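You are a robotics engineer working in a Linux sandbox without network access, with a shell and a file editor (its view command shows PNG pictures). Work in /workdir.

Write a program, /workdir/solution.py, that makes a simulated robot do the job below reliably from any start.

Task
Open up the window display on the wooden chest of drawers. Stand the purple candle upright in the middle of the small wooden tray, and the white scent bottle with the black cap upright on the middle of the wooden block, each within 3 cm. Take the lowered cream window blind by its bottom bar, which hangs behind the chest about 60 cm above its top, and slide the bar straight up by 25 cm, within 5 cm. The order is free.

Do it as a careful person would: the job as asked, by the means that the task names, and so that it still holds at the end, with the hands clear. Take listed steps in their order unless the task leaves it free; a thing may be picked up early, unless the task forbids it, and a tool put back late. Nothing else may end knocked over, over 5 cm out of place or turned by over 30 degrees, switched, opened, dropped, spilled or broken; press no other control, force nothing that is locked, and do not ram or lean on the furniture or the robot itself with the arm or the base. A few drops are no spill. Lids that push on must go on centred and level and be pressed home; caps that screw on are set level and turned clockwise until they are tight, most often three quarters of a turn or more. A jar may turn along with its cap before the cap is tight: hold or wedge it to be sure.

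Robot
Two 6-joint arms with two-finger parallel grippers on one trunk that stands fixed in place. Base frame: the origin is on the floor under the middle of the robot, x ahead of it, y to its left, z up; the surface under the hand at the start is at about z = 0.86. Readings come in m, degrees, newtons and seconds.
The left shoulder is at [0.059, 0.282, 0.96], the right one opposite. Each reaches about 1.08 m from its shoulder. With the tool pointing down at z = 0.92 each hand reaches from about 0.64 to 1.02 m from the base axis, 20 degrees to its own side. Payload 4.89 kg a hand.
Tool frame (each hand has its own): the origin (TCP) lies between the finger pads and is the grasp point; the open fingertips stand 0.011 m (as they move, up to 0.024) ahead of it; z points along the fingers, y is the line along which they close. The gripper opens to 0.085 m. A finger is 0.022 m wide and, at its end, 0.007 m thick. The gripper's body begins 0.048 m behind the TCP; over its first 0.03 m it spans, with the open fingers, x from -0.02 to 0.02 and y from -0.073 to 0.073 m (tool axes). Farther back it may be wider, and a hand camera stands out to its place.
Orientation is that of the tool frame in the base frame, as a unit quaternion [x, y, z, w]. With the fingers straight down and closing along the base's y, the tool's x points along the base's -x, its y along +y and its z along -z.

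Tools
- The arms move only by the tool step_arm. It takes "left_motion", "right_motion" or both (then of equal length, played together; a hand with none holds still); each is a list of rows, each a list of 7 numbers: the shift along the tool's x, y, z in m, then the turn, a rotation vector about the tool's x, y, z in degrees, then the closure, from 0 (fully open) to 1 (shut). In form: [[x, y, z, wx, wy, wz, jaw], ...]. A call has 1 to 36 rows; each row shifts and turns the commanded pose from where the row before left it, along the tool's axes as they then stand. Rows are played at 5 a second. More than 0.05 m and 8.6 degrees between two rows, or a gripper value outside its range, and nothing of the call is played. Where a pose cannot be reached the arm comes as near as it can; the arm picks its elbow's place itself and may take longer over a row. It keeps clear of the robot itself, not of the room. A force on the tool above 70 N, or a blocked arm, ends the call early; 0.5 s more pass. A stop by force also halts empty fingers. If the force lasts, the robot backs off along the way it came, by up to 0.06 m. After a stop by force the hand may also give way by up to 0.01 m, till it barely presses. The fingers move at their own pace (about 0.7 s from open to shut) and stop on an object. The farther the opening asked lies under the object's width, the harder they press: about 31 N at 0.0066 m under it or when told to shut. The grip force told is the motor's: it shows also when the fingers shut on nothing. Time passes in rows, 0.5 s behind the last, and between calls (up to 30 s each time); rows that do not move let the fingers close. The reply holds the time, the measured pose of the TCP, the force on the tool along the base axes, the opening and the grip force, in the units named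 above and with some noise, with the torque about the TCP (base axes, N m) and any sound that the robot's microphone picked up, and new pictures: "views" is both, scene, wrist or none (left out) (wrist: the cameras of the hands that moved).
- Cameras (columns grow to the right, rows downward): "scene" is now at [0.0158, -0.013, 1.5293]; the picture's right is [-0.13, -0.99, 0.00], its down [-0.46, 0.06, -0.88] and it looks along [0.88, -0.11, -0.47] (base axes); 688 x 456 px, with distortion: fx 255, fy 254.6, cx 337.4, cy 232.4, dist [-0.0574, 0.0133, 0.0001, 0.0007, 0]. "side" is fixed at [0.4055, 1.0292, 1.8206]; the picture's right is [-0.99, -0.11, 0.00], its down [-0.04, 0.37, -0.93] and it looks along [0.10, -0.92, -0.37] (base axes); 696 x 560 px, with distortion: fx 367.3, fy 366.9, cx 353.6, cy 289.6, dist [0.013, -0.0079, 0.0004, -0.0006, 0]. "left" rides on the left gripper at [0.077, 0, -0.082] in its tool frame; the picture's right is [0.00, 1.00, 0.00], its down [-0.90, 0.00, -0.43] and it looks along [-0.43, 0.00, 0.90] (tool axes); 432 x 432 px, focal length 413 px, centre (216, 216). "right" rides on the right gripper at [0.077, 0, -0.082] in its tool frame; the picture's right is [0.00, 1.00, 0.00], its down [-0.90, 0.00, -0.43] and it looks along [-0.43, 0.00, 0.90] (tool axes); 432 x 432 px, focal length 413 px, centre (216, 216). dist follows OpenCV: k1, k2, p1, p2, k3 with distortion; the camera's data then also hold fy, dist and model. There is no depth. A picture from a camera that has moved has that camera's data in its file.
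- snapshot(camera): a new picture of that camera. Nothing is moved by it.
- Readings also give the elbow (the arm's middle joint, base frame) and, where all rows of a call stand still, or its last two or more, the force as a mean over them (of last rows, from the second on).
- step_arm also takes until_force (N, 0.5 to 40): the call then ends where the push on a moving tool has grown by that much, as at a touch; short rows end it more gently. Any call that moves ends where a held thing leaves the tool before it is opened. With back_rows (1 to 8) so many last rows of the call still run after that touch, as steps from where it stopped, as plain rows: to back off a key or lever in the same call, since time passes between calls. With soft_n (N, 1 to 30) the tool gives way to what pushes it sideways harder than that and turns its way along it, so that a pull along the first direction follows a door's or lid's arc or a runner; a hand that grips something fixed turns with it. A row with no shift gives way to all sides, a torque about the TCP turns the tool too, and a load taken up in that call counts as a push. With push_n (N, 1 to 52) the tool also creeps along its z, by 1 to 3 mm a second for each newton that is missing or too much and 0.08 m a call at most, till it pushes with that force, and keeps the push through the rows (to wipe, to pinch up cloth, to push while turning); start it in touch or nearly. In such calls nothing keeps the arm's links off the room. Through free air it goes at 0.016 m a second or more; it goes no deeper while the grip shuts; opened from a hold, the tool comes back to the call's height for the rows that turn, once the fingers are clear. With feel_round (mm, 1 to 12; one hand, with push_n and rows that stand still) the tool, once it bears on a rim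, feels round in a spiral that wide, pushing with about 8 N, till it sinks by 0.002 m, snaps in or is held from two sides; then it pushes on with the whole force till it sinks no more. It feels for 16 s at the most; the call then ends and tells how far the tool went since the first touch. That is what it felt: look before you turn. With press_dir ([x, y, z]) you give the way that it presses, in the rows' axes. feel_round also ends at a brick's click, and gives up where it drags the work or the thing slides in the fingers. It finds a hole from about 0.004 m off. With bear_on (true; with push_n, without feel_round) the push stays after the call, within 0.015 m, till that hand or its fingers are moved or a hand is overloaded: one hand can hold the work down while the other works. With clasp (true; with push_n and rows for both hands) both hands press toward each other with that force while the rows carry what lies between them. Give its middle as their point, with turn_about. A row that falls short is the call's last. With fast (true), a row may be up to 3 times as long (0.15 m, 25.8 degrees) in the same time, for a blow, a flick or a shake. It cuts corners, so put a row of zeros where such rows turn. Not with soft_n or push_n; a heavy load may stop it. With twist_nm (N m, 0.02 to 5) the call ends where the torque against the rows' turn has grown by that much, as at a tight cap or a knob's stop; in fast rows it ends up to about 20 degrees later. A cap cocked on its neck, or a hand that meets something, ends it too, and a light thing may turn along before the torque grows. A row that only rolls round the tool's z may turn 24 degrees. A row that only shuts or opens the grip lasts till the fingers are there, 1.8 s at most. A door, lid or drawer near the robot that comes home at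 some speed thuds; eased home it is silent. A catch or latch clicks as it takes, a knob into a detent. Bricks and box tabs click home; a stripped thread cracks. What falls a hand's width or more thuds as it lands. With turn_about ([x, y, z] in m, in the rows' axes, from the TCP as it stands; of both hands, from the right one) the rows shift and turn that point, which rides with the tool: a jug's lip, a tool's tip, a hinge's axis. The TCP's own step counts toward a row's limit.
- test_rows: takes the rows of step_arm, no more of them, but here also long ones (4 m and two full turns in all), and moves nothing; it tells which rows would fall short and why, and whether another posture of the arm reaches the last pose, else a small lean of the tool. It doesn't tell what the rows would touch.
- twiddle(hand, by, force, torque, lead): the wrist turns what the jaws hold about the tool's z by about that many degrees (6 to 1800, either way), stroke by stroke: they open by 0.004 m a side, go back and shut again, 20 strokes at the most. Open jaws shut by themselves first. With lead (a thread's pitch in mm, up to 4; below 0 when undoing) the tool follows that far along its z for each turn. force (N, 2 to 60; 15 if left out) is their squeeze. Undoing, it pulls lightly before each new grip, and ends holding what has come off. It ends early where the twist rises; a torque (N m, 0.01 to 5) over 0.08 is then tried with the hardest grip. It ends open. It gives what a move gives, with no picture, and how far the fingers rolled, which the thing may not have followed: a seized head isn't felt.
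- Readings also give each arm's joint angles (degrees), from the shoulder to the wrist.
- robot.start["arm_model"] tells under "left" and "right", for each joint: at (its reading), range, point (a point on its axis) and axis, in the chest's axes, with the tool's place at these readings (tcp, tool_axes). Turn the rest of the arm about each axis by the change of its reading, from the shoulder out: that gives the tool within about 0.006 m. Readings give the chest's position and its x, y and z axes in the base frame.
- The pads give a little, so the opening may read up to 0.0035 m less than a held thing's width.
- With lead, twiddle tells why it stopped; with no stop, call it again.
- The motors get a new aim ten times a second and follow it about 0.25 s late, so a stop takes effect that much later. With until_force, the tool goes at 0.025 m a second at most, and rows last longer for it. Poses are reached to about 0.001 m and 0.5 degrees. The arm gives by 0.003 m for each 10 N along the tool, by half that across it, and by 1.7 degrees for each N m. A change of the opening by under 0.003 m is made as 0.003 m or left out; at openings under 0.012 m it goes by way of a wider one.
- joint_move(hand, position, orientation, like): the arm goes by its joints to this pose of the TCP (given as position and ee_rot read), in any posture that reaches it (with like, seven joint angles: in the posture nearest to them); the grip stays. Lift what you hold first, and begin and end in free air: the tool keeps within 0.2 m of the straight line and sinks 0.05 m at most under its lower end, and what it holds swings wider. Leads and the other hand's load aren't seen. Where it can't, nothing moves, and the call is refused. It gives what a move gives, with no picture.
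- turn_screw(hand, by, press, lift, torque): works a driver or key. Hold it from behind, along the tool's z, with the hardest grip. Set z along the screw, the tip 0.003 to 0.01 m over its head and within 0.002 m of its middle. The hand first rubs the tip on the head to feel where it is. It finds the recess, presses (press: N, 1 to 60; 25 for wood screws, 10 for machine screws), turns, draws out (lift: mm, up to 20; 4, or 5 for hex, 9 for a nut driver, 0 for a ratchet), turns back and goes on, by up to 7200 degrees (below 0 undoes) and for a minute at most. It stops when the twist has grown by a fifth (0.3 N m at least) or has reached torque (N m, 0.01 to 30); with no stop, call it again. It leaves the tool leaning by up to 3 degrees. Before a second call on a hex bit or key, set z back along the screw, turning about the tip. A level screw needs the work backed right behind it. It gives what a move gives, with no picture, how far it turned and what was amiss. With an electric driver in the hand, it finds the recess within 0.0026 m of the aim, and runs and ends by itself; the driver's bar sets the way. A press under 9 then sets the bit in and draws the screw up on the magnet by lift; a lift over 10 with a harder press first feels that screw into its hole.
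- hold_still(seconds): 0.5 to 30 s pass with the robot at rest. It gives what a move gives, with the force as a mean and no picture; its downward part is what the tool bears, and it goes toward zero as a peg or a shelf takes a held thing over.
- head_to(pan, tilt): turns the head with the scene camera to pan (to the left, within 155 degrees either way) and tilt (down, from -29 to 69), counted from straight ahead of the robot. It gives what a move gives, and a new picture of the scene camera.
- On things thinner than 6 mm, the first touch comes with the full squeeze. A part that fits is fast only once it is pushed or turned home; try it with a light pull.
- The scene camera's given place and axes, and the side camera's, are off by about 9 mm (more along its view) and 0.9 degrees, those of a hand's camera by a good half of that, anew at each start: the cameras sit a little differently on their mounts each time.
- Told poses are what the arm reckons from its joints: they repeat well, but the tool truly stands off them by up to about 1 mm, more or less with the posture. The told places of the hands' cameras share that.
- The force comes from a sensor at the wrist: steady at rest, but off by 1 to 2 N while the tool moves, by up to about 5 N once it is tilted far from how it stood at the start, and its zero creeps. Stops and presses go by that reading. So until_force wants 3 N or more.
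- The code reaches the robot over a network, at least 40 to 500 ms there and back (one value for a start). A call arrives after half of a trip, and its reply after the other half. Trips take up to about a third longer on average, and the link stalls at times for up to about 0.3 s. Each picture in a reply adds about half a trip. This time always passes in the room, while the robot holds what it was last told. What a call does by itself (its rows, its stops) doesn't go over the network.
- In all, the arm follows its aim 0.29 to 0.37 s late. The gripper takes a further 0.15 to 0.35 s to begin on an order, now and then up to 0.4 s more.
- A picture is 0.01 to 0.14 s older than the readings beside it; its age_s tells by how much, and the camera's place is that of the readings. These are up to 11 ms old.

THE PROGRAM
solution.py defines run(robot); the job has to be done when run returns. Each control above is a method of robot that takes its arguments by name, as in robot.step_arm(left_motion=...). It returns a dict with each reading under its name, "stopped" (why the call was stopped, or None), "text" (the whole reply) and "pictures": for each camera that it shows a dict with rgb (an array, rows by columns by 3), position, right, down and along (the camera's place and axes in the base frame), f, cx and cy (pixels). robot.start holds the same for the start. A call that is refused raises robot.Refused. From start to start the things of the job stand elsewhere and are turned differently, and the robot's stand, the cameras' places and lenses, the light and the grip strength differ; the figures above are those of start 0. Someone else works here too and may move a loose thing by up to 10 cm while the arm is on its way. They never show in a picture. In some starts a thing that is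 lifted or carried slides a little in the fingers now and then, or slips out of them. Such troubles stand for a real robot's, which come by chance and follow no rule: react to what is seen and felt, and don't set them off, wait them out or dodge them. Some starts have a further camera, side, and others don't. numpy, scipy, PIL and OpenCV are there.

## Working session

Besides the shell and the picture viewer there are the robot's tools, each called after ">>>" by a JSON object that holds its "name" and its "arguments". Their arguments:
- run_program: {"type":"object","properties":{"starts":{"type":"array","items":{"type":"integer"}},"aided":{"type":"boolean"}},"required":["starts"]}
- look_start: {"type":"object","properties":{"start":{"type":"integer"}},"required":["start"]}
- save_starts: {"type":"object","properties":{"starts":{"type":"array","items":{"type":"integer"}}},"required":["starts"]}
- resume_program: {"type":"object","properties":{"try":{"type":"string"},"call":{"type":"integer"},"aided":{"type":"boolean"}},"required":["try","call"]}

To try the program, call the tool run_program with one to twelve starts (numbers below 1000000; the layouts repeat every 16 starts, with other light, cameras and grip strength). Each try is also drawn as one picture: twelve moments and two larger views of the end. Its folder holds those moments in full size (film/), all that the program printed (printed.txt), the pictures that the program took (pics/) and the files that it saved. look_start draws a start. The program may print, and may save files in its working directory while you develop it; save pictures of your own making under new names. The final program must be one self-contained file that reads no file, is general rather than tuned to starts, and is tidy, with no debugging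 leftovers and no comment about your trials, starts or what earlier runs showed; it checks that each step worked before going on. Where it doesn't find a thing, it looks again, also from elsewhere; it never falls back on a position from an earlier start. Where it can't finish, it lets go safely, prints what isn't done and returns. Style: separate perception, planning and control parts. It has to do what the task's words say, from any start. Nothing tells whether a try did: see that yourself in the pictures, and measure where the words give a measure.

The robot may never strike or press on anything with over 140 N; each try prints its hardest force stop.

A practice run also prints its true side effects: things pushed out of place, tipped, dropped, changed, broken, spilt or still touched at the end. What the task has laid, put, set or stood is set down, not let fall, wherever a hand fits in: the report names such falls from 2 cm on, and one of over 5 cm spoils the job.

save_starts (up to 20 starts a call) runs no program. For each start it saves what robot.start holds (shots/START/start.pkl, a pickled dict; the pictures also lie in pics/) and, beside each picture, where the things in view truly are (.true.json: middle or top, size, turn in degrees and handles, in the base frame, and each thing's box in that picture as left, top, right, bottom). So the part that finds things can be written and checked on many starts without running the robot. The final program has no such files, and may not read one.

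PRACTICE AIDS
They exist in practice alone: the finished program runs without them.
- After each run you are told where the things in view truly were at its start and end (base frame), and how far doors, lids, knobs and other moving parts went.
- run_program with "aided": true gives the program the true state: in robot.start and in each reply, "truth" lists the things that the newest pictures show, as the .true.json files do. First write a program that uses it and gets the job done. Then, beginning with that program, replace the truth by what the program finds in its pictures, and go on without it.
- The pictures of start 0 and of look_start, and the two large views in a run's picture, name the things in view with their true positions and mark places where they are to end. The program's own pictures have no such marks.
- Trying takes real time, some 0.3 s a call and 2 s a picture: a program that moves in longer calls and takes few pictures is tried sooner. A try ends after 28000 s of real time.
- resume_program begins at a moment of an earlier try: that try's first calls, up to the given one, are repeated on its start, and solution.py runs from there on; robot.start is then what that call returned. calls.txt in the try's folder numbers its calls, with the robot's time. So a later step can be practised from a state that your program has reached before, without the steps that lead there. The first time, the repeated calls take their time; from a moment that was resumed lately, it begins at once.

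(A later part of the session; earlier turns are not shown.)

View /tmp/m.png

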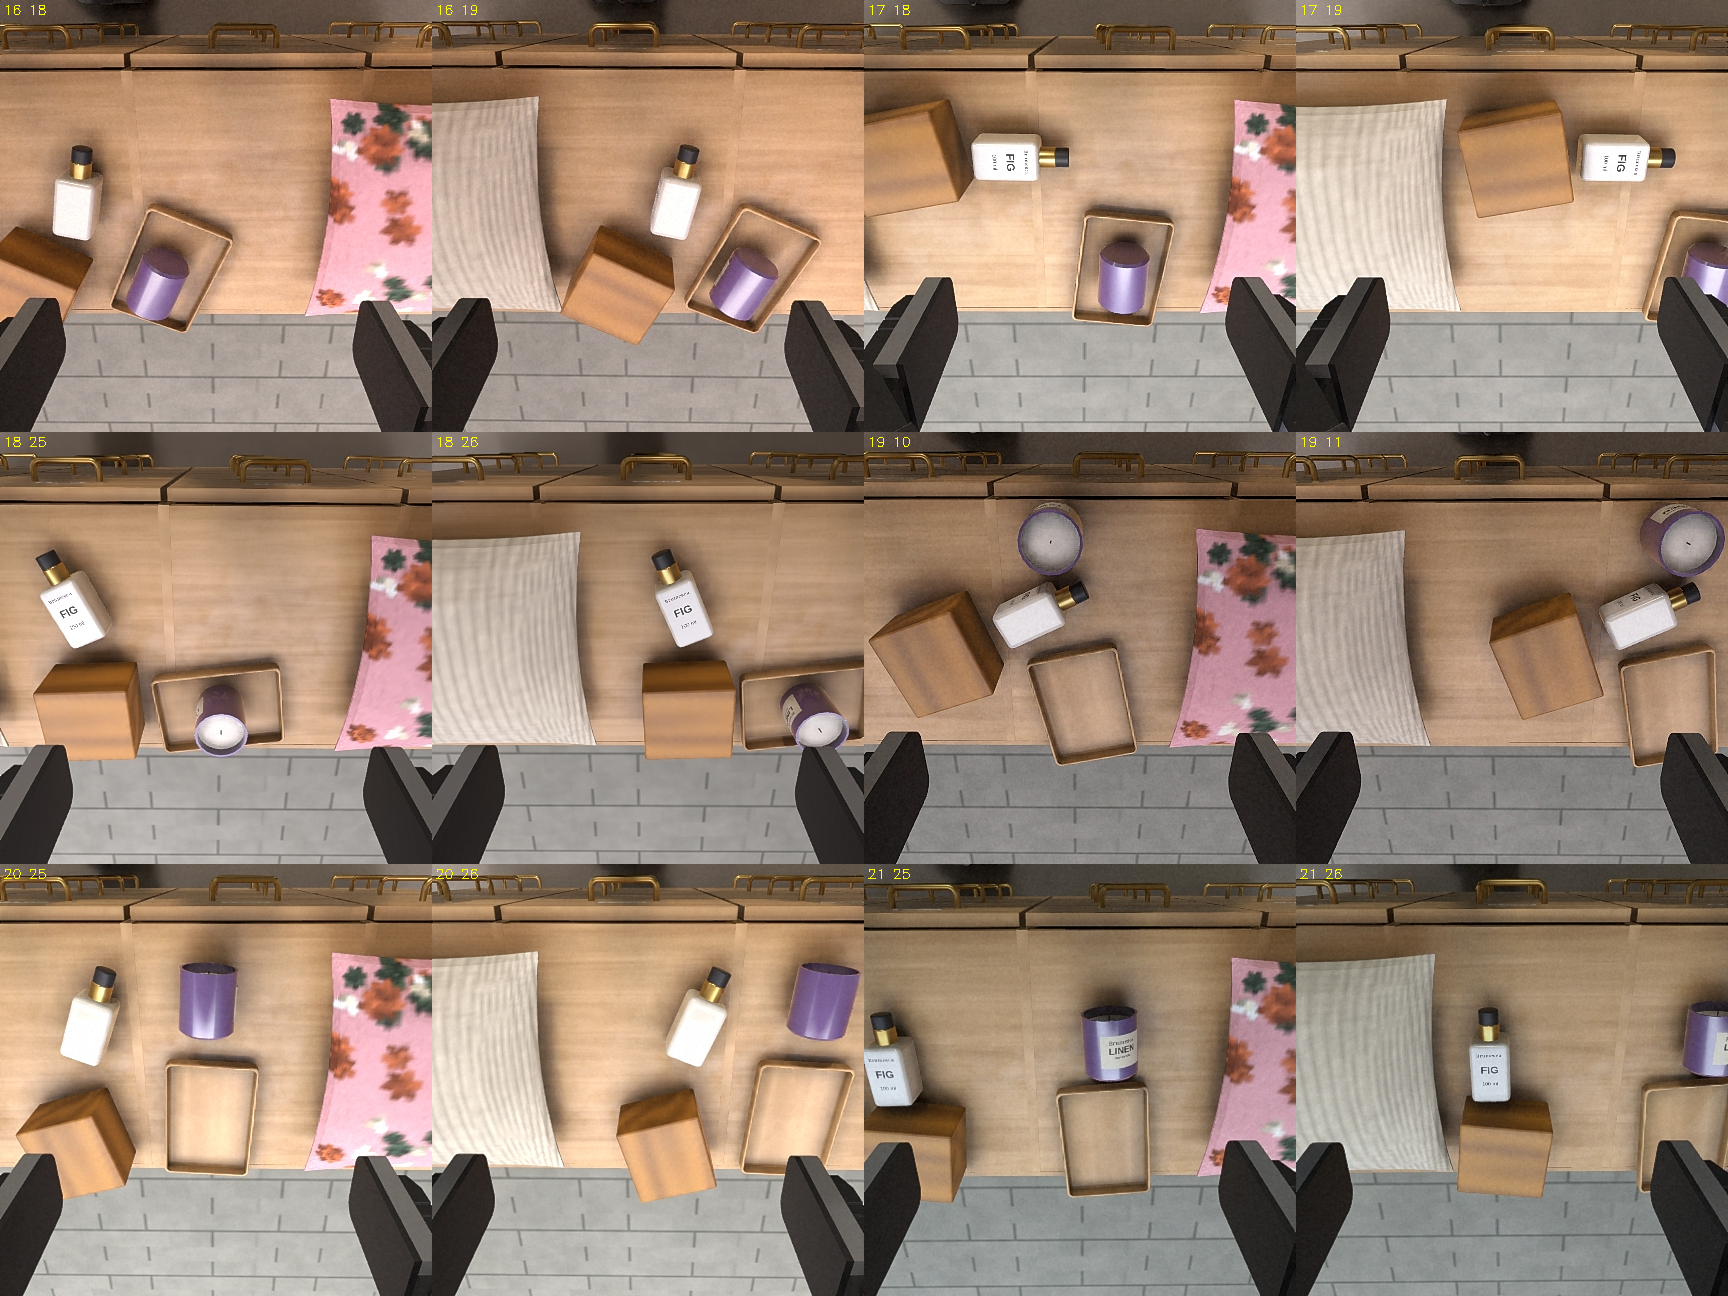

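View /workdir/start0/pics/000_side.png

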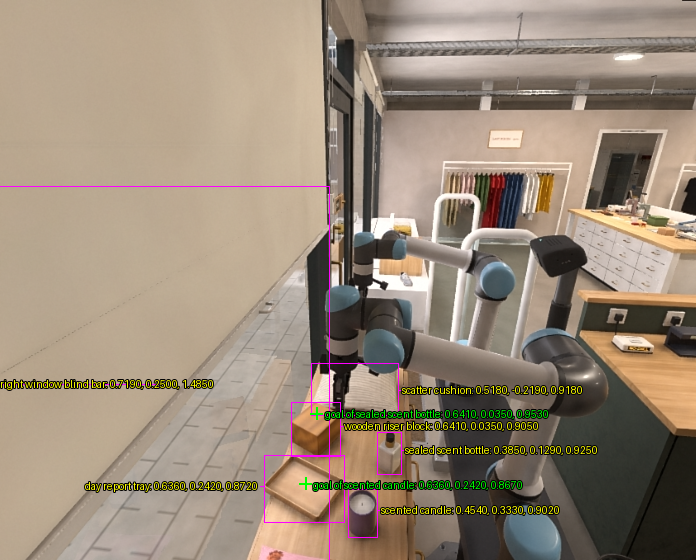

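```bash
cd /workdir; ls; ls dev dev/src runs; wc -l dev/src/*.py; cat dev/src/00_head.py dev/src/10_shapes.py
```

```text
dev
pics
runs
shots
solution.py
start0
tools_m.py
dev:
build.py
cal.pkl
data.py
drop_part.py
ed.py
edge.py
ev1.py
ev2.py
lib0.py
log.py
mont.py
off.py
p0.py
sol.py
src
src_v1
tip.py
tr.sh

dev/src:
00_head.py
10_shapes.py
20_perception.py
30_planning.py
40_control.py
50_job.py

runs:
002_start0
003_start0
003_start2
003_start4
003_start5
004_start1
004_start10
004_start11
004_start12
004_start13
004_start14
004_start15
004_start3
004_start6
004_start7
004_start8
004_start9
005_start0
005_start3
006_start0
006_start10
006_start14
006_start15
006_start3
006_start7
007_start16
007_start17
007_start18
007_start19
007_start20
007_start21
   76 dev/src/00_head.py
  194 dev/src/10_shapes.py
  398 dev/src/20_perception.py
  214 dev/src/30_planning.py
  108 dev/src/40_control.py
  334 dev/src/50_job.py
 1324 total
"""Opens up the window display: raises the blind, stands the scent bottle on
the wooden block and the candle in the tray.

Perception fits models of the things to the hand camera's pictures, planning
picks grips and ways on a height map of the chest, and control moves the left
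arm. Lengths are in metres and in the base frame unless said otherwise.
"""
import copy
from dataclasses import dataclass

import cv2
import numpy as np
from scipy.optimize import least_squares
from scipy.sparse import coo_matrix
from scipy.sparse.csgraph import dijkstra
from scipy.spatial import cKDTree
from scipy.spatial.transform import Rotation

TOP_Z = 0.86            # the chest's top
CHEST_DEPTH = 0.43      # from the top's front edge to the window
BAR_ABOVE_TOP = 0.60    # about where the lowered bar hangs
BLIND_RISE = 0.25
AREA = ((0.20, 0.86), (-0.22, 0.64))    # x and y ranges searched for the things

UP = np.array([0.0, 0.0, 1.0])
TOOL_DOWN = np.diag([-1.0, 1.0, -1.0])
CAMERA_IN_TOOL = np.array([0.077, 0.0, -0.081])
MAX_OPENING = 0.085


def turn(axis, degrees):
    """Rotation matrix (or one for each angle) about 'x', 'y' or 'z'."""
    vectors = np.multiply.outer(np.radians(degrees), np.eye(3)["xyz".index(axis)])
    return Rotation.from_rotvec(vectors).as_matrix()


def unit(v):
    return v / np.linalg.norm(v, axis=-1, keepdims=True)


def ramp(x, zero, one):
    """Goes from 0 at x = zero to 1 at x = one, and stays between them."""
    return np.clip((x - zero) / (one - zero), 0.0, 1.0)


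def box_corners(xs, ys, zs):
    return np.array([[x, y, z] for x in xs for y in ys for z in zs])


@dataclass
class Pose:
    pos: np.ndarray
    rot: np.ndarray

    def apply(self, points):
        return np.asarray(points) @ self.rot.T + self.pos

    def shifted(self, by):
        return Pose(self.pos + by, self.rot)

    def inverse(self):
        return Pose(-self.pos @ self.rot, self.rot.T)

    def __matmul__(self, other):
        return Pose(self.apply(other.pos), self.rot @ other.rot)

    @property
    def tilt(self):
        """Degrees between the own z axis and the vertical."""
        return np.degrees(np.arccos(np.clip(self.rot[2, 2], -1.0, 1.0)))

    @property
    def yaw(self):
        return np.degrees(np.arctan2(self.rot[1, 0], self.rot[0, 0]))


# ---------------------------------------------------------------------------
# Models of the things and of the chest
# ---------------------------------------------------------------------------

COLOURS = ("black", "white", "pale", "gold", "purple", "orange", "amber", "shade", "wood")
SHARP, ROUNDED, HOLLOW = range(3)


def circle(radius, n=20):
    """Points on a circle and their outward normals."""
    angles = np.arange(n) * 2 * np.pi / n
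    normals = np.c_[np.cos(angles), np.sin(angles), np.zeros(n)]
    return radius * normals, normals


def rectangle(half_x, half_y, n=6, span=0.8):
    """Points on the sides of a rectangle and their outward normals."""
    normals = np.repeat(circle(1.0, 4)[1].round(), n, axis=0)
    along = np.tile(np.linspace(-span, span, n), 4)[:, None] * np.cross(UP, normals)
    return (normals + along) * [half_x, half_y, 0.0], normals


class Shape:
    """A thing's edges, coloured spots and solid parts, about the middle of its foot.

    A sharp edge shows when either face beside it is turned to the camera, a
    rounded one when just one is, and a hollow one when both are.
    """

    def __init__(self, name, height, width, symmetry):
        self.name, self.height, self.width = name, height, width
        self.symmetry = symmetry    # least turn, in degrees, after which it looks the same
        self.edges = np.zeros((0, 13))
        self.spots = np.zeros((0, 7))
        self.solids = []

    def add_edges(self, points, tangents, face_a, face_b, kind):
        columns = np.broadcast_arrays(points, tangents, face_a, face_b)
        self.edges = np.vstack([self.edges, np.c_[np.hstack(columns), np.full(len(points), kind)]])

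    def add_rim(self, outline, z, level_face, side=1.0, kind=SHARP):
        points, normals = outline
        self.add_edges(points + z * UP, np.cross(UP, normals), level_face, side * normals, kind)

    def add_posts(self, outline, heights, spread, kind):
        """Upright edges whose two faces lie `spread` degrees beside the normal."""
        points, normals = outline
        for z in heights:
            self.add_edges(points + z * UP, UP, normals @ turn("z", spread),
                           normals @ turn("z", -spread), kind)

    def add_spots(self, colour, outline, heights, facing=None, side=1.0):
        points, normals = outline
        normals = side * normals if facing is None else np.broadcast_to(facing, points.shape)
        for z in heights:
            rows = np.c_[points + z * UP, normals, np.full(len(points), COLOURS.index(colour))]
            self.spots = np.vstack([self.spots, rows])

    def add_solid(self, points, foot, top):
        self.solids.append(np.vstack([points + foot * UP, points + top * UP]))

    def middle(self, pose):
        return pose.apply(UP * self.height / 2)


def corners(half_x, half_y):
    points = box_corners((-half_x, half_x), (-half_y, half_y), (0.0,))
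    return points, unit(np.sign(points))


def make_candle():
    shape = Shape("candle", height=0.085, width=0.076, symmetry=0)
    wall = circle(0.038)
    shape.add_rim(wall, 0.085, UP)
    shape.add_rim(circle(0.035), 0.085, UP, side=-1.0)
    shape.add_rim(circle(0.0345), 0.073, UP, side=-1.0, kind=HOLLOW)
    shape.add_rim(wall, 0.0, -UP)
    shape.add_posts(wall, (0.015, 0.035, 0.055, 0.075), 9.0, ROUNDED)
    for radius in (0.01, 0.022):
        shape.add_spots("white", circle(radius, 8), (0.073,), UP)
    shape.add_spots("purple", circle(0.0365, 14), (0.085,), UP)
    shape.add_spots("purple", circle(0.038, 12), (0.012, 0.042, 0.075))
    shape.add_spots("purple", circle(0.025, 8), (0.0,), -UP)
    shape.add_solid(wall[0], 0.0, 0.085)
    return shape


def make_bottle():
    shape = Shape("bottle", height=0.13, width=0.055, symmetry=90)
    body, cap = rectangle(0.027, 0.027, 5, 0.7), circle(0.0135, 14)
    shape.add_rim(body, 0.086, UP)
    shape.add_rim(body, 0.002, -UP)
    shape.add_posts(corners(0.0255, 0.0255), np.linspace(0.01, 0.078, 6), 45.0, ROUNDED)
    shape.add_rim(cap, 0.1295, UP)
    shape.add_posts(cap, (0.098, 0.112, 0.124), 180 / 14, ROUNDED)
    shape.add_spots("white", rectangle(0.022, 0.022, 4, 0.85), (0.088,), UP)
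    shape.add_spots("pale", rectangle(0.0275, 0.0275, 2, 0.6), (0.015, 0.045, 0.072))
    shape.add_spots("pale", rectangle(0.018, 0.018, 2), (0.0,), -UP)
    shape.add_spots("black", circle(0.008, 6), (0.13,), UP)
    shape.add_spots("black", circle(0.0135, 8), (0.114, 0.124))
    shape.add_spots("gold", circle(0.013, 8), (0.1,))
    shape.add_solid(corners(0.0275, 0.0275)[0], 0.0, 0.088)
    shape.add_solid(cap[0], 0.088, 0.13)
    return shape


def make_block():
    shape = Shape("block", height=0.09, width=0.12, symmetry=180)
    shape.add_rim(rectangle(0.064, 0.059, 8, 0.85), 0.09, UP)
    shape.add_rim(rectangle(0.065, 0.06, 8, 0.85), 0.0, -UP)
    shape.add_posts(corners(0.064, 0.059), (0.015, 0.035, 0.055, 0.075), 45.0, ROUNDED)
    shape.add_spots("orange", rectangle(0.052, 0.047, 4), (0.09,), UP)
    shape.add_spots("amber", rectangle(0.065, 0.06, 3, 0.7), (0.025, 0.065))
    shape.add_solid(corners(0.065, 0.06)[0], 0.0, 0.09)
    return shape


def make_tray():
    shape = Shape("tray", height=0.025, width=0.14, symmetry=180)
    shape.add_rim(rectangle(0.1, 0.07, 8), 0.024, UP)
    shape.add_rim(rectangle(0.096, 0.066, 8), 0.023, UP, side=-1.0)
    shape.add_spots("shade", rectangle(0.095, 0.065, 6), (0.016,), side=-1.0)
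    shape.add_spots("wood", rectangle(0.07, 0.045, 3), (0.004,), UP)
    shape.add_solid(corners(0.1, 0.07)[0], 0.0, 0.004)
    for side in (-1, 1):
        shape.add_solid(corners(0.002, 0.07)[0] + [side * 0.098, 0.0, 0.0], 0.0, 0.025)
        shape.add_solid(corners(0.1, 0.002)[0] + [0.0, side * 0.068, 0.0], 0.0, 0.025)
    return shape


CANDLE, BOTTLE, BLOCK, TRAY = make_candle(), make_bottle(), make_block(), make_tray()
STAND_OF = {BOTTLE: BLOCK, CANDLE: TRAY}
SEAT_HEIGHT = {BLOCK: 0.09, TRAY: 0.004}
CUSHION_SEAM, CUSHION_TOP = 0.06, 0.12      # heights of a cushion's edge and middle

# The blind's bar, from the middle of its bow handle's rod.
BAR_FRONT, BAR_BACK, BAR_TOP, BAR_BOTTOM = 0.024, 0.038, 0.0155, -0.009
HANDLE_LENGTH, HANDLE_THICKNESS = 0.057, 0.008
WINDOW_BEHIND_HANDLE = 0.07


def finger_solids(opening):
    """Corners of the fingers and their knuckles in the tool frame."""
    half, tip = opening / 2, 0.024 - 0.013 * (opening / MAX_OPENING) ** 3
    return [box_corners((-0.013, 0.013), (side * (half - 0.001), side * (half + width)), zs)
            for side in (-1, 1)
            for width, zs in ((0.009, (tip + 0.001, -0.03)), (0.026, (tip - 0.015, -0.05)))]



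def solids_of(poses):
    return [pose.apply(solid) for shape, pose in poses.items() for solid in shape.solids]


class Terrain:
    """A height map of the chest's top with the things, the cushions and the window."""

    CELL = 0.004
    ORIGIN = np.array([-0.2, -0.5])

    def __init__(self, poses, x_range, between_cushions):
        self.x_range, self.y_range = x_range, between_cushions
        self.xs, self.ys = np.meshgrid(self.ORIGIN[0] + self.CELL * np.arange(320),
                                       self.ORIGIN[1] + self.CELL * np.arange(380))
        inside = np.maximum(self.y_range[0] - self.ys, self.ys - self.y_range[1])
        heights = np.where(inside > 0, np.minimum(CUSHION_SEAM + 0.8 * inside, CUSHION_TOP), 0.0)
        heights[self.xs > x_range[1]] = 2.0
        for solid in solids_of(poses):
            footprint = np.zeros(heights.shape, np.uint8)
            cv2.fillConvexPoly(footprint, cv2.convexHull(self.cells(solid)), 1)
            heights = np.maximum(heights, footprint * (solid[:, 2].max() - TOP_Z))
        self._grown = {0.0: heights.astype(np.float32)}

    def cells(self, points):
        cells = np.round((points[..., :2] - self.ORIGIN) / self.CELL)
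        return np.clip(cells, 0, np.array(self.xs.shape[::-1]) - 1).astype(np.int32)

    def z_at(self, points, radius=0.0):
        """The z of the highest surface within a radius around each point."""
        if radius not in self._grown:
            size = 2 * round(radius / self.CELL) + 1
            disc = cv2.getStructuringElement(cv2.MORPH_ELLIPSE, (size, size))
            self._grown[radius] = cv2.dilate(self._grown[0.0], disc)
        cells = self.cells(points)
        return TOP_Z + self._grown[radius][cells[..., 1], cells[..., 0]]

    def free_spot(self, near):
        """A point on the bare top with much room around it, not far from `near`."""
        bare = (self._grown[0.0] == 0) & (self.xs > self.x_range[0])
        room = self.CELL * cv2.distanceTransform(bare.astype(np.uint8), cv2.DIST_L2, 5)
        best = np.argmax(np.minimum(room, 0.12) - 0.1 * np.hypot(self.xs - near[0], self.ys - near[1]))
        return np.array([self.xs.flat[best], self.ys.flat[best], TOP_Z])
```

```bash
cd /workdir; cat dev/src/20_perception.py
```

```text
# ---------------------------------------------------------------------------
# Perception
# ---------------------------------------------------------------------------

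DIRECTIONS = 12     # edge directions told apart
FOUND = 0.48        # least match that counts as a sighting
SURE = 0.58         # a match so good that other ways of lying need no trying
UPRIGHT = 7.0       # degrees of tilt up to which a thing is taken to stand


def log_colour(rgb, blur=0.8):
    """Per pixel: log of red over green, of blue over green, and of green."""
    logs = np.log(cv2.GaussianBlur(rgb.astype(np.float32), (0, 0), blur) + 8.0)
    return logs[..., 0] - logs[..., 1], logs[..., 2] - logs[..., 1], logs[..., 1]


class View:
    """A picture, the camera that took it, and the pixels that the hand hides."""

    def __init__(self, picture, correction=None):
        self.rgb = picture["rgb"]
        axes = np.array([picture["right"], picture["down"], picture["along"]]).T
        self.camera = Pose(np.array(picture["position"]), Rotation.from_matrix(axes).as_matrix())
        if correction is not None:
            self.camera = self.camera @ correction
        self.focal = picture["f"]
        self.centre = np.array([picture["cx"], picture["cy"]])
        self.clear = np.ones(self.rgb.shape[:2], np.uint8)
        self.wood = None
        self._maps = {}

    def project(self, points):
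        local = (points - self.camera.pos) @ self.camera.rot
        xy = np.clip(local[..., :2] / np.maximum(local[..., 2:], 1e-3), -3.0, 3.0)
        return xy * self.focal + self.centre

    def without(self, solids):
        """The same view, less the pixels that these solids cover."""
        view = copy.copy(self)
        view.clear = self.clear.copy()
        for points in solids:
            hull = cv2.convexHull(self.project(points).round().astype(np.int32))
            cv2.fillConvexPoly(view.clear, hull, 0)
            cv2.polylines(view.clear, [hull], True, 0, 3)
        return view

    def frames(self, pixels):
        rows, columns = self.clear.shape
        u, v = pixels[..., 0], pixels[..., 1]
        return (u >= 1) & (u < columns - 2) & (v >= 1) & (v < rows - 2)

    def shows(self, pixels):
        inside = self.frames(pixels)
        u, v = (pixels[..., 0] * inside).astype(int), (pixels[..., 1] * inside).astype(int)
        return inside & (self.clear[v, u] > 0)

    def sample(self, image, points):
        """The image's values at a 2-d grid of points, nan where they don't show."""
        pixels = self.project(points).astype(np.float32)
        values = cv2.remap(image, pixels[..., 0], pixels[..., 1], cv2.INTER_LINEAR)
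        values[~self.shows(pixels)] = np.nan
        return values

    def wood_colour(self):
        """The colour of the chest's top, to which all other colours are referred."""
        xs, ys = np.meshgrid(np.arange(*AREA[0], 0.005), np.arange(*AREA[1], 0.005))
        points = np.dstack([xs, ys, np.full_like(xs, TOP_Z)])
        red, blue, _ = (self.sample(c, points) for c in log_colour(self.rgb))
        brown = red - blue > np.nanpercentile(red - blue, 55)
        return np.median(red[brown]), np.median(blue[brown])

    def colours(self):
        """How well each pixel matches each of COLOURS, from 0 to 1."""
        red, blue, light = log_colour(self.rgb)
        red, blue = red - self.wood[0], blue - self.wood[1]
        wood = ramp(abs(red), 0.14, 0.08) * ramp(abs(blue), 0.17, 0.1)
        light = light - np.median(light[wood > 0.5] if (wood > 0.5).mean() > 0.02 else light)
        grey = ramp(blue - red, 0.12, 0.28) * ramp(blue + red, 0.26, 0.14)
        maps = {
            "black": ramp(light, -0.1, -0.35) * ramp(blue - red, 0.0, 0.12) * ramp(red, 0.03, -0.03),
            "white": grey * ramp(light, -0.45, -0.1),
            "pale": ramp(blue - red, 0.0, 0.18) * ramp(blue + red, 0.26, 0.14) * ramp(light, -0.8, -0.4),
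            "gold": ramp(blue, 0.0, -0.15) * ramp(red, 0.2, 0.1),
            "purple": ramp(blue + red, 0.08, 0.25) * ramp(blue - red - 0.5 * light, 0.25, 0.38),
            "orange": ramp(red - blue, -0.04, 0.1) * ramp(blue + red, 0.2, 0.1),
            "amber": ramp(red - blue, 0.15, 0.45),
            "shade": ramp(red - blue, 0.0, 0.15) * ramp(light, -0.1, -0.4),
            "wood": wood,
        }
        return np.array([maps[name] for name in COLOURS], np.float32)

    def edges(self):
        """For each direction, how clearly an edge runs that way, from 0 to 1."""
        red, blue, _ = log_colour(self.rgb, 1.2)
        gradients = [[weight * cv2.Sobel(channel, cv2.CV_32F, dx, 1 - dx) / 8 for dx in (1, 0)]
                     for channel, weight in ((log_colour(self.rgb)[2], 1.0), (red, 2.5), (blue, 2.0))]
        strengths = []
        for angle in np.arange(DIRECTIONS) * np.pi / DIRECTIONS:
            across = np.sqrt(sum((gy * np.cos(angle) - gx * np.sin(angle)) ** 2 for gx, gy in gradients))
            strengths.append(across / (across + 0.04))
        strengths = np.array(strengths, np.float32)
        return np.maximum(strengths - 0.7 * np.roll(strengths, DIRECTIONS // 2, axis=0), 0.0)

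    def maps(self, slack):
        """Edge and colour maps that forgive a miss of about `slack` pixels."""
        if slack not in self._maps:
            if slack == 0:
                self._maps[0] = self.edges(), self.colours()
            else:
                edges, colours = self.maps(0)
                kernel = cv2.getStructuringElement(cv2.MORPH_ELLIPSE, (slack + 1, slack + 1))
                self._maps[slack] = (
                    np.array([cv2.GaussianBlur(cv2.dilate(m, kernel), (0, 0), slack / 2) for m in edges]),
                    np.array([cv2.GaussianBlur(m, (0, 0), slack / 3) for m in colours]))
        return self._maps[slack]


def look_up(maps, layer, pixels):
    """Bilinear values of maps[layer] at the pixels."""
    _, rows, columns = maps.shape
    u, v = np.clip(pixels[..., 0], 0, columns - 1.001), np.clip(pixels[..., 1], 0, rows - 1.001)
    iu, iv = u.astype(int), v.astype(int)
    du, dv = u - iu, v - iv
    at, flat = (layer * rows + iv) * columns + iu, maps.ravel()
    return ((flat[at] * (1 - du) + flat[at + 1] * du) * (1 - dv)
            + (flat[at + columns] * (1 - du) + flat[at + columns + 1] * du) * dv)


def match_in_view(shape, view, positions, rotations, slack):
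    """For many poses: how well the shape matches, and which part of it is in view."""
    distance = np.linalg.norm(positions.mean(0) - view.camera.pos)
    pixels_off = slack * view.focal / distance
    edge_maps, colour_maps = view.maps(0 if pixels_off < 1.4 else 2 ** round(np.log2(min(pixels_off, 32))))
    eye = np.einsum("nji,nj->ni", rotations, view.camera.pos - positions)
    back = rotations.transpose(0, 2, 1)

    def pixels_of(points):
        return view.project(points @ back + positions[:, None])

    def facing(points, normals):
        return (eye @ normals.T - (points * normals).sum(1)) / np.linalg.norm(eye, axis=1)[:, None]

    points, tangents, face_a, face_b, kind = np.split(shape.edges, (3, 6, 9, 12), axis=1)
    front_a, front_b = facing(points, face_a) > 0, facing(points, face_b) > 0
    due = np.choose(kind[:, 0].astype(int), [front_a | front_b, front_a ^ front_b, front_a & front_b])
    pixels = pixels_of(points)
    run = pixels_of(points + 1e-3 * tangents) - pixels
    direction = np.round(np.arctan2(run[..., 1], run[..., 0]) * DIRECTIONS / np.pi).astype(int)
    seen = due & view.shows(pixels)
    edge_match = (look_up(edge_maps, direction % DIRECTIONS, pixels) * seen).sum(1) / (seen.sum(1) + 2)
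    in_view = seen.sum(1) / (due.sum(1) + 1e-9)

    points, normals, colour = np.split(shape.spots, (3, 6), axis=1)
    colour = colour[:, 0].astype(int)
    pixels = pixels_of(points)
    weight = ramp(facing(points, normals), 0.05, 0.5) * view.shows(pixels)
    member = (colour[:, None] == np.unique(colour)).astype(float)
    hits, totals = (look_up(colour_maps, colour, pixels) * weight) @ member, weight @ member
    counts = np.minimum(totals / 3, 1.0)
    colour_match = (hits / (totals + 1e-9) * counts).sum(1) / np.maximum(counts.sum(1), 1.0)
    return np.sqrt(edge_match * colour_match), in_view


def match(shape, views, positions, rotations, slack):
    """Mean match over the views; a pose that is mostly out of sight loses."""
    scores = []
    for i in range(0, len(positions), 1500):
        parts = [match_in_view(shape, view, positions[i:i + 1500], rotations[i:i + 1500], slack)
                 for view in views]
        scores.append(sum(fit * part for fit, part in parts)
                      / np.maximum(sum(part for _, part in parts), 0.7))
    return np.concatenate(scores)


@dataclass
class Sighting:
    pose: Pose
    score: float


def refine(shape, views, pose, shift, spin, rounds=14):
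    """Improves a pose by trying ever smaller changes of it.

    shift (m) and spin (degrees) give the first changes' size along and about x, y and z.
    """
    random = np.random.default_rng(0)
    spread = np.r_[shift, np.radians(spin)]
    middle, rot = shape.middle(pose), pose.rot
    for _ in range(rounds):
        changes = random.standard_normal((90, 6)) * spread
        changes = np.vstack([changes, -changes])
        rotations = Rotation.from_rotvec(changes[:, 3:]).as_matrix() @ rot
        positions = middle + changes[:, :3] - rotations[:, :, 2] * shape.height / 2
        scores = match(shape, views, positions, rotations, slack=0.7 * spread[:3].max())
        best = changes[np.argsort(-scores)[:18]]
        middle = middle + best[:, :3].mean(0)
        rot = Rotation.from_rotvec(best[:, 3:].mean(0)).as_matrix() @ rot
        spread = 0.35 * spread + 0.65 * best.std(0)
    pose = Pose(middle - rot[:, 2] * shape.height / 2, rot)
    return Sighting(pose, match(shape, views, pose.pos[None], rot[None], slack=0.001)[0])


def search(shape, views, rotations, area, middle_z, keep=4, step=0.012):
    """The best few poses for the shape within an area, turned in any of the given ways.

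    middle_z gives, for places on the chest, the z of the shape's middle there.
    """
    xs, ys = np.meshgrid(np.arange(*area[0], step), np.arange(*area[1], step))
    middles = np.c_[xs.ravel(), ys.ravel(), np.zeros(xs.size)]
    middles[:, 2] = middle_z(middles)
    middles = middles[np.any([view.frames(view.project(middles)) for view in views], axis=0)]
    if not len(middles):
        return []
    rots = np.tile(rotations, (len(middles), 1, 1))
    positions = np.repeat(middles, len(rotations), axis=0) - rots[:, :, 2] * shape.height / 2
    scores = match(shape, views, positions, rots, slack=0.6 * step)
    found = []
    for _ in range(keep):
        best = np.argmax(scores)
        found.append(refine(shape, views, Pose(positions[best], rots[best]),
                            (step / 2, step / 2, 0.0), (0.0, 0.0, 8.0), rounds=10))
        alike = (rots[:, :, 0] @ rots[best, :, 0] > 0.9) & (rots[:, :, 2] @ rots[best, :, 2] > 0.9)
        scores[alike & (np.linalg.norm(positions - positions[best], axis=1) < 0.025)] = -1.0
    return found


def search_standing(shape, views, area, ground=None):
    def middle_z(places):
        return (ground.z_at(places) if ground else TOP_Z) + shape.height / 2

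    return search(shape, views, turn("z", np.arange(0.0, shape.symmetry or 1, 12.0)), area, middle_z)


def search_lying(shape, views, area, ground):
    rotations = turn("z", np.arange(0.0, 360.0, 20.0)) @ turn("y", 90.0)
    return search(shape, views, rotations, area, lambda places: ground.z_at(places) + shape.width / 2)


def best_of(sightings):
    return max(sightings, key=lambda sighting: sighting.score, default=None)


def pose_if_found(sighting):
    return sighting.pose if sighting and sighting.score > FOUND else None


def around(point, reach):
    return (point[0] - reach, point[0] + reach), (point[1] - reach, point[1] + reach)


def find_stand(shape, views, area):
    """The pose of the tray or the block, or None."""
    return pose_if_found(best_of(search_standing(shape, views, area)))


def find_loose(shape, views, area, ground):
    """The pose of the candle or the bottle, be it standing, leaning or lying; or None."""
    guesses = search_standing(shape, views, area, ground)
    best = best_of(refine(shape, views, guess.pose, (0.002, 0.002, 0.003), (3.0, 3.0, 3.0))
                   for guess in guesses)
    if best is None or best.score < SURE or best.pose.tilt > UPRIGHT:
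        guesses = guesses[:2] + search_lying(shape, views, area, ground)
        loose = [refine(shape, views, guess.pose, (size,) * 3, (1500 * size,) * 3, rounds=24)
                 for guess in guesses for size in (0.004, 0.012)]
        best = best_of(loose + [best] * (best is not None))
    pose = pose_if_found(best)
    if pose is None or pose.tilt > UPRIGHT:
        return pose
    x, y, _ = shape.middle(pose)
    floor = ground.z_at(pose.pos)
    foot = np.array([x, y, floor if abs(floor - pose.pos[2]) < 0.015 else pose.pos[2]])
    return refine(shape, views, Pose(foot, turn("z", pose.yaw)), (0.002, 0.002, 0.0), (0.0, 0.0, 2.0)).pose


def find_again(shape, views, last):
    """The pose of a thing that may have been shifted and turned, but not tilted; or None.

    Of a thing that is partly hidden, only a clearly better match counts as a move.
    """
    middle = shape.middle(last)
    yaws = np.arange(0.0, shape.symmetry or 1, 12.0) if last.tilt < UPRIGHT else (-15.0, 0.0, 15.0)
    here = refine(shape, views, last, (0.003, 0.003, 0.0), (0.0, 0.0, 3.0))
    elsewhere = best_of(search(shape, views, turn("z", yaws) @ last.rot, around(middle, 0.12),
                               lambda places: middle[2]))
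    return pose_if_found(elsewhere if elsewhere and elsewhere.score > here.score + 0.05 else here)


def find_cushions(views, x_range, y_inside):
    """The y of the cushions' inner edges, to the right and to the left of y_inside."""
    ys = np.arange(*AREA[1], 0.004)
    grid_x, grid_y = np.meshgrid(np.arange(*x_range, 0.004), ys)
    points = np.dstack([grid_x, grid_y, np.full_like(grid_x, TOP_Z + CUSHION_SEAM)])
    wood = np.ma.masked_invalid([view.sample(view.maps(0)[1][COLOURS.index("wood")], points)
                                 for view in views]).max(0)
    covered = ((wood < 0.4).sum(1).filled(0) > 0.3 * wood.count(1)) & (wood.count(1) > 15)
    covered = np.convolve(covered, np.ones(5), "same") >= 3
    return (ys[covered & (ys < y_inside)].max(initial=ys[0]),
            ys[covered & (ys > y_inside)].min(initial=ys[-1]))


def camera_correction(view, tool):
    """Where the hand camera truly sits, relative to its told place.

    Taken from the open fingertips, which stand dark against the plain blind.
    Returns None when they don't show as expected.
    """
    grey = cv2.resize(view.rgb.astype(np.float32).mean(2), None, fx=4, fy=4)
    rows, columns = grey.shape
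    backdrop = np.median(grey[3 * rows // 4:, 2 * columns // 5:3 * columns // 5])
    _, _, boxes, _ = cv2.connectedComponentsWithStats((grey < 0.7 * backdrop).astype(np.uint8))
    tips = []
    for side in (-1, 1):
        fingers = [box for box in boxes[1:] if box[1] + box[3] == rows and box[1] > rows / 2
                   and np.sign(box[0] + box[2] / 2 - columns / 2) == side]
        if not fingers:
            return None
        left, top, width, _, _ = max(fingers, key=lambda box: box[4])
        tips.append([left + width * (side < 0), top])
    tips = np.array(tips) / 4 - 0.5
    # The points of each fingertip that bound its outline inward and toward the camera.
    inner = view.camera.inverse().apply(tool.apply([[-0.007, y, 0.01] for y in (-0.0427, 0.0427)]))
    outer = view.camera.inverse().apply(tool.apply([[0.0083, y, 0.01] for y in (-0.046, 0.046)]))

    def as_pose(x):
        return Pose(x[:3], turn("z", np.degrees(x[3])))

    def misfit(x):
        a, b = as_pose(x).inverse().apply(inner), as_pose(x).inverse().apply(outer)
        return (np.c_[a[:, 0] / a[:, 2], b[:, 1] / b[:, 2]] * view.focal + view.centre - tips).ravel()

    solution = least_squares(misfit, np.zeros(4), x_scale=0.01).x
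    plausible = np.abs(solution[:3]).max() < 0.035 and abs(solution[3]) < np.radians(3.0)
    return as_pose(solution) if plausible else None


def bar_profile(view):
    """Upward slopes of sight, and how clearly a long level edge lies at each."""
    slopes = np.arange(1.0, -0.6, -0.002)
    sideways, upward = np.meshgrid(np.linspace(-0.4, 0.4, 160), slopes)
    points = view.camera.pos + np.dstack([np.ones_like(upward), sideways, upward])
    rows = np.ma.masked_invalid([view.sample(c, points) for c in log_colour(view.rgb)])
    shown = rows[0].count(axis=1) > 60
    change = np.ma.median(rows[:, 2:] - rows[:, :-2], axis=2).filled(0.0) / 2
    strength = np.r_[0.0, np.linalg.norm(change * [[2.0], [2.0], [1.0]], axis=0), 0.0] * shown
    return slopes[::-1], strength[::-1]


def find_bar(views):
    """The middle of the blind's handle, or None.

    The bar is the highest pair of long level edges, under the plain cloth; the
    views from different heights give its distance.
    """
    xs, zs = np.meshgrid(np.arange(0.5, 1.0, 0.001), np.arange(1.25, 1.9, 0.0005))
    fits = []
    for view in views:
        slopes, strength = bar_profile(view)
        strength = cv2.GaussianBlur(strength[:, None], (1, 0), 0, sigmaY=1.2)[:, 0]
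        strength = strength / (strength + 0.012)
        anything_above = np.maximum.accumulate(strength[::-1])[::-1]

        def slope(dx, dz):
            return (zs + dz - view.camera.pos[2]) / np.maximum(xs + dx - view.camera.pos[0], 0.01)

        top = np.maximum(slope(BAR_FRONT, BAR_TOP), slope(BAR_BACK, BAR_TOP))
        bottom = np.minimum(slope(BAR_FRONT, BAR_BOTTOM), slope(BAR_BACK, BAR_BOTTOM))
        fits.append(np.interp(slope(BAR_FRONT, BAR_TOP), slopes, strength)
                    + np.interp(bottom, slopes, strength)
                    - 1.5 * np.interp(top + 0.02, slopes, anything_above))
    best = np.unravel_index(np.argmax(sum(fits)), xs.shape)
    if min(fit[best] for fit in fits) < 0.4:
        return None
    y = find_handle(views, xs[best], zs[best])
    return None if y is None else np.array([xs[best], y, zs[best]])


def find_handle(views, x, z):
    """Where along the bar its otherwise even face is broken by the handle."""
    step = 0.001
    ys = np.arange(*AREA[1], step)
    grid_y, grid_z = np.meshgrid(ys, z + np.arange(BAR_BOTTOM + 0.003, BAR_TOP - 0.003, step))
    points = np.dstack([np.full_like(grid_y, x + BAR_FRONT), grid_y, grid_z])
    unevenness = []
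    for view in views:
        face = np.ma.masked_invalid(view.sample(log_colour(view.rgb)[2], points))
        change = face[2:] - face[:-2]
        change -= np.ma.median(change, axis=1)[:, None]
        unevenness.append(np.minimum(abs(change), 0.05).mean(0))
    unevenness = np.ma.array(unevenness).mean(0)
    if not unevenness.count():
        return None
    level = np.ma.median(unevenness)
    length = round(HANDLE_LENGTH / step)
    response = np.convolve(unevenness.filled(level), np.ones(length) / length, "same")
    best = np.argmax(response)
    return ys[best] if response[best] > max(1.6 * level, level + 0.006) else None
```

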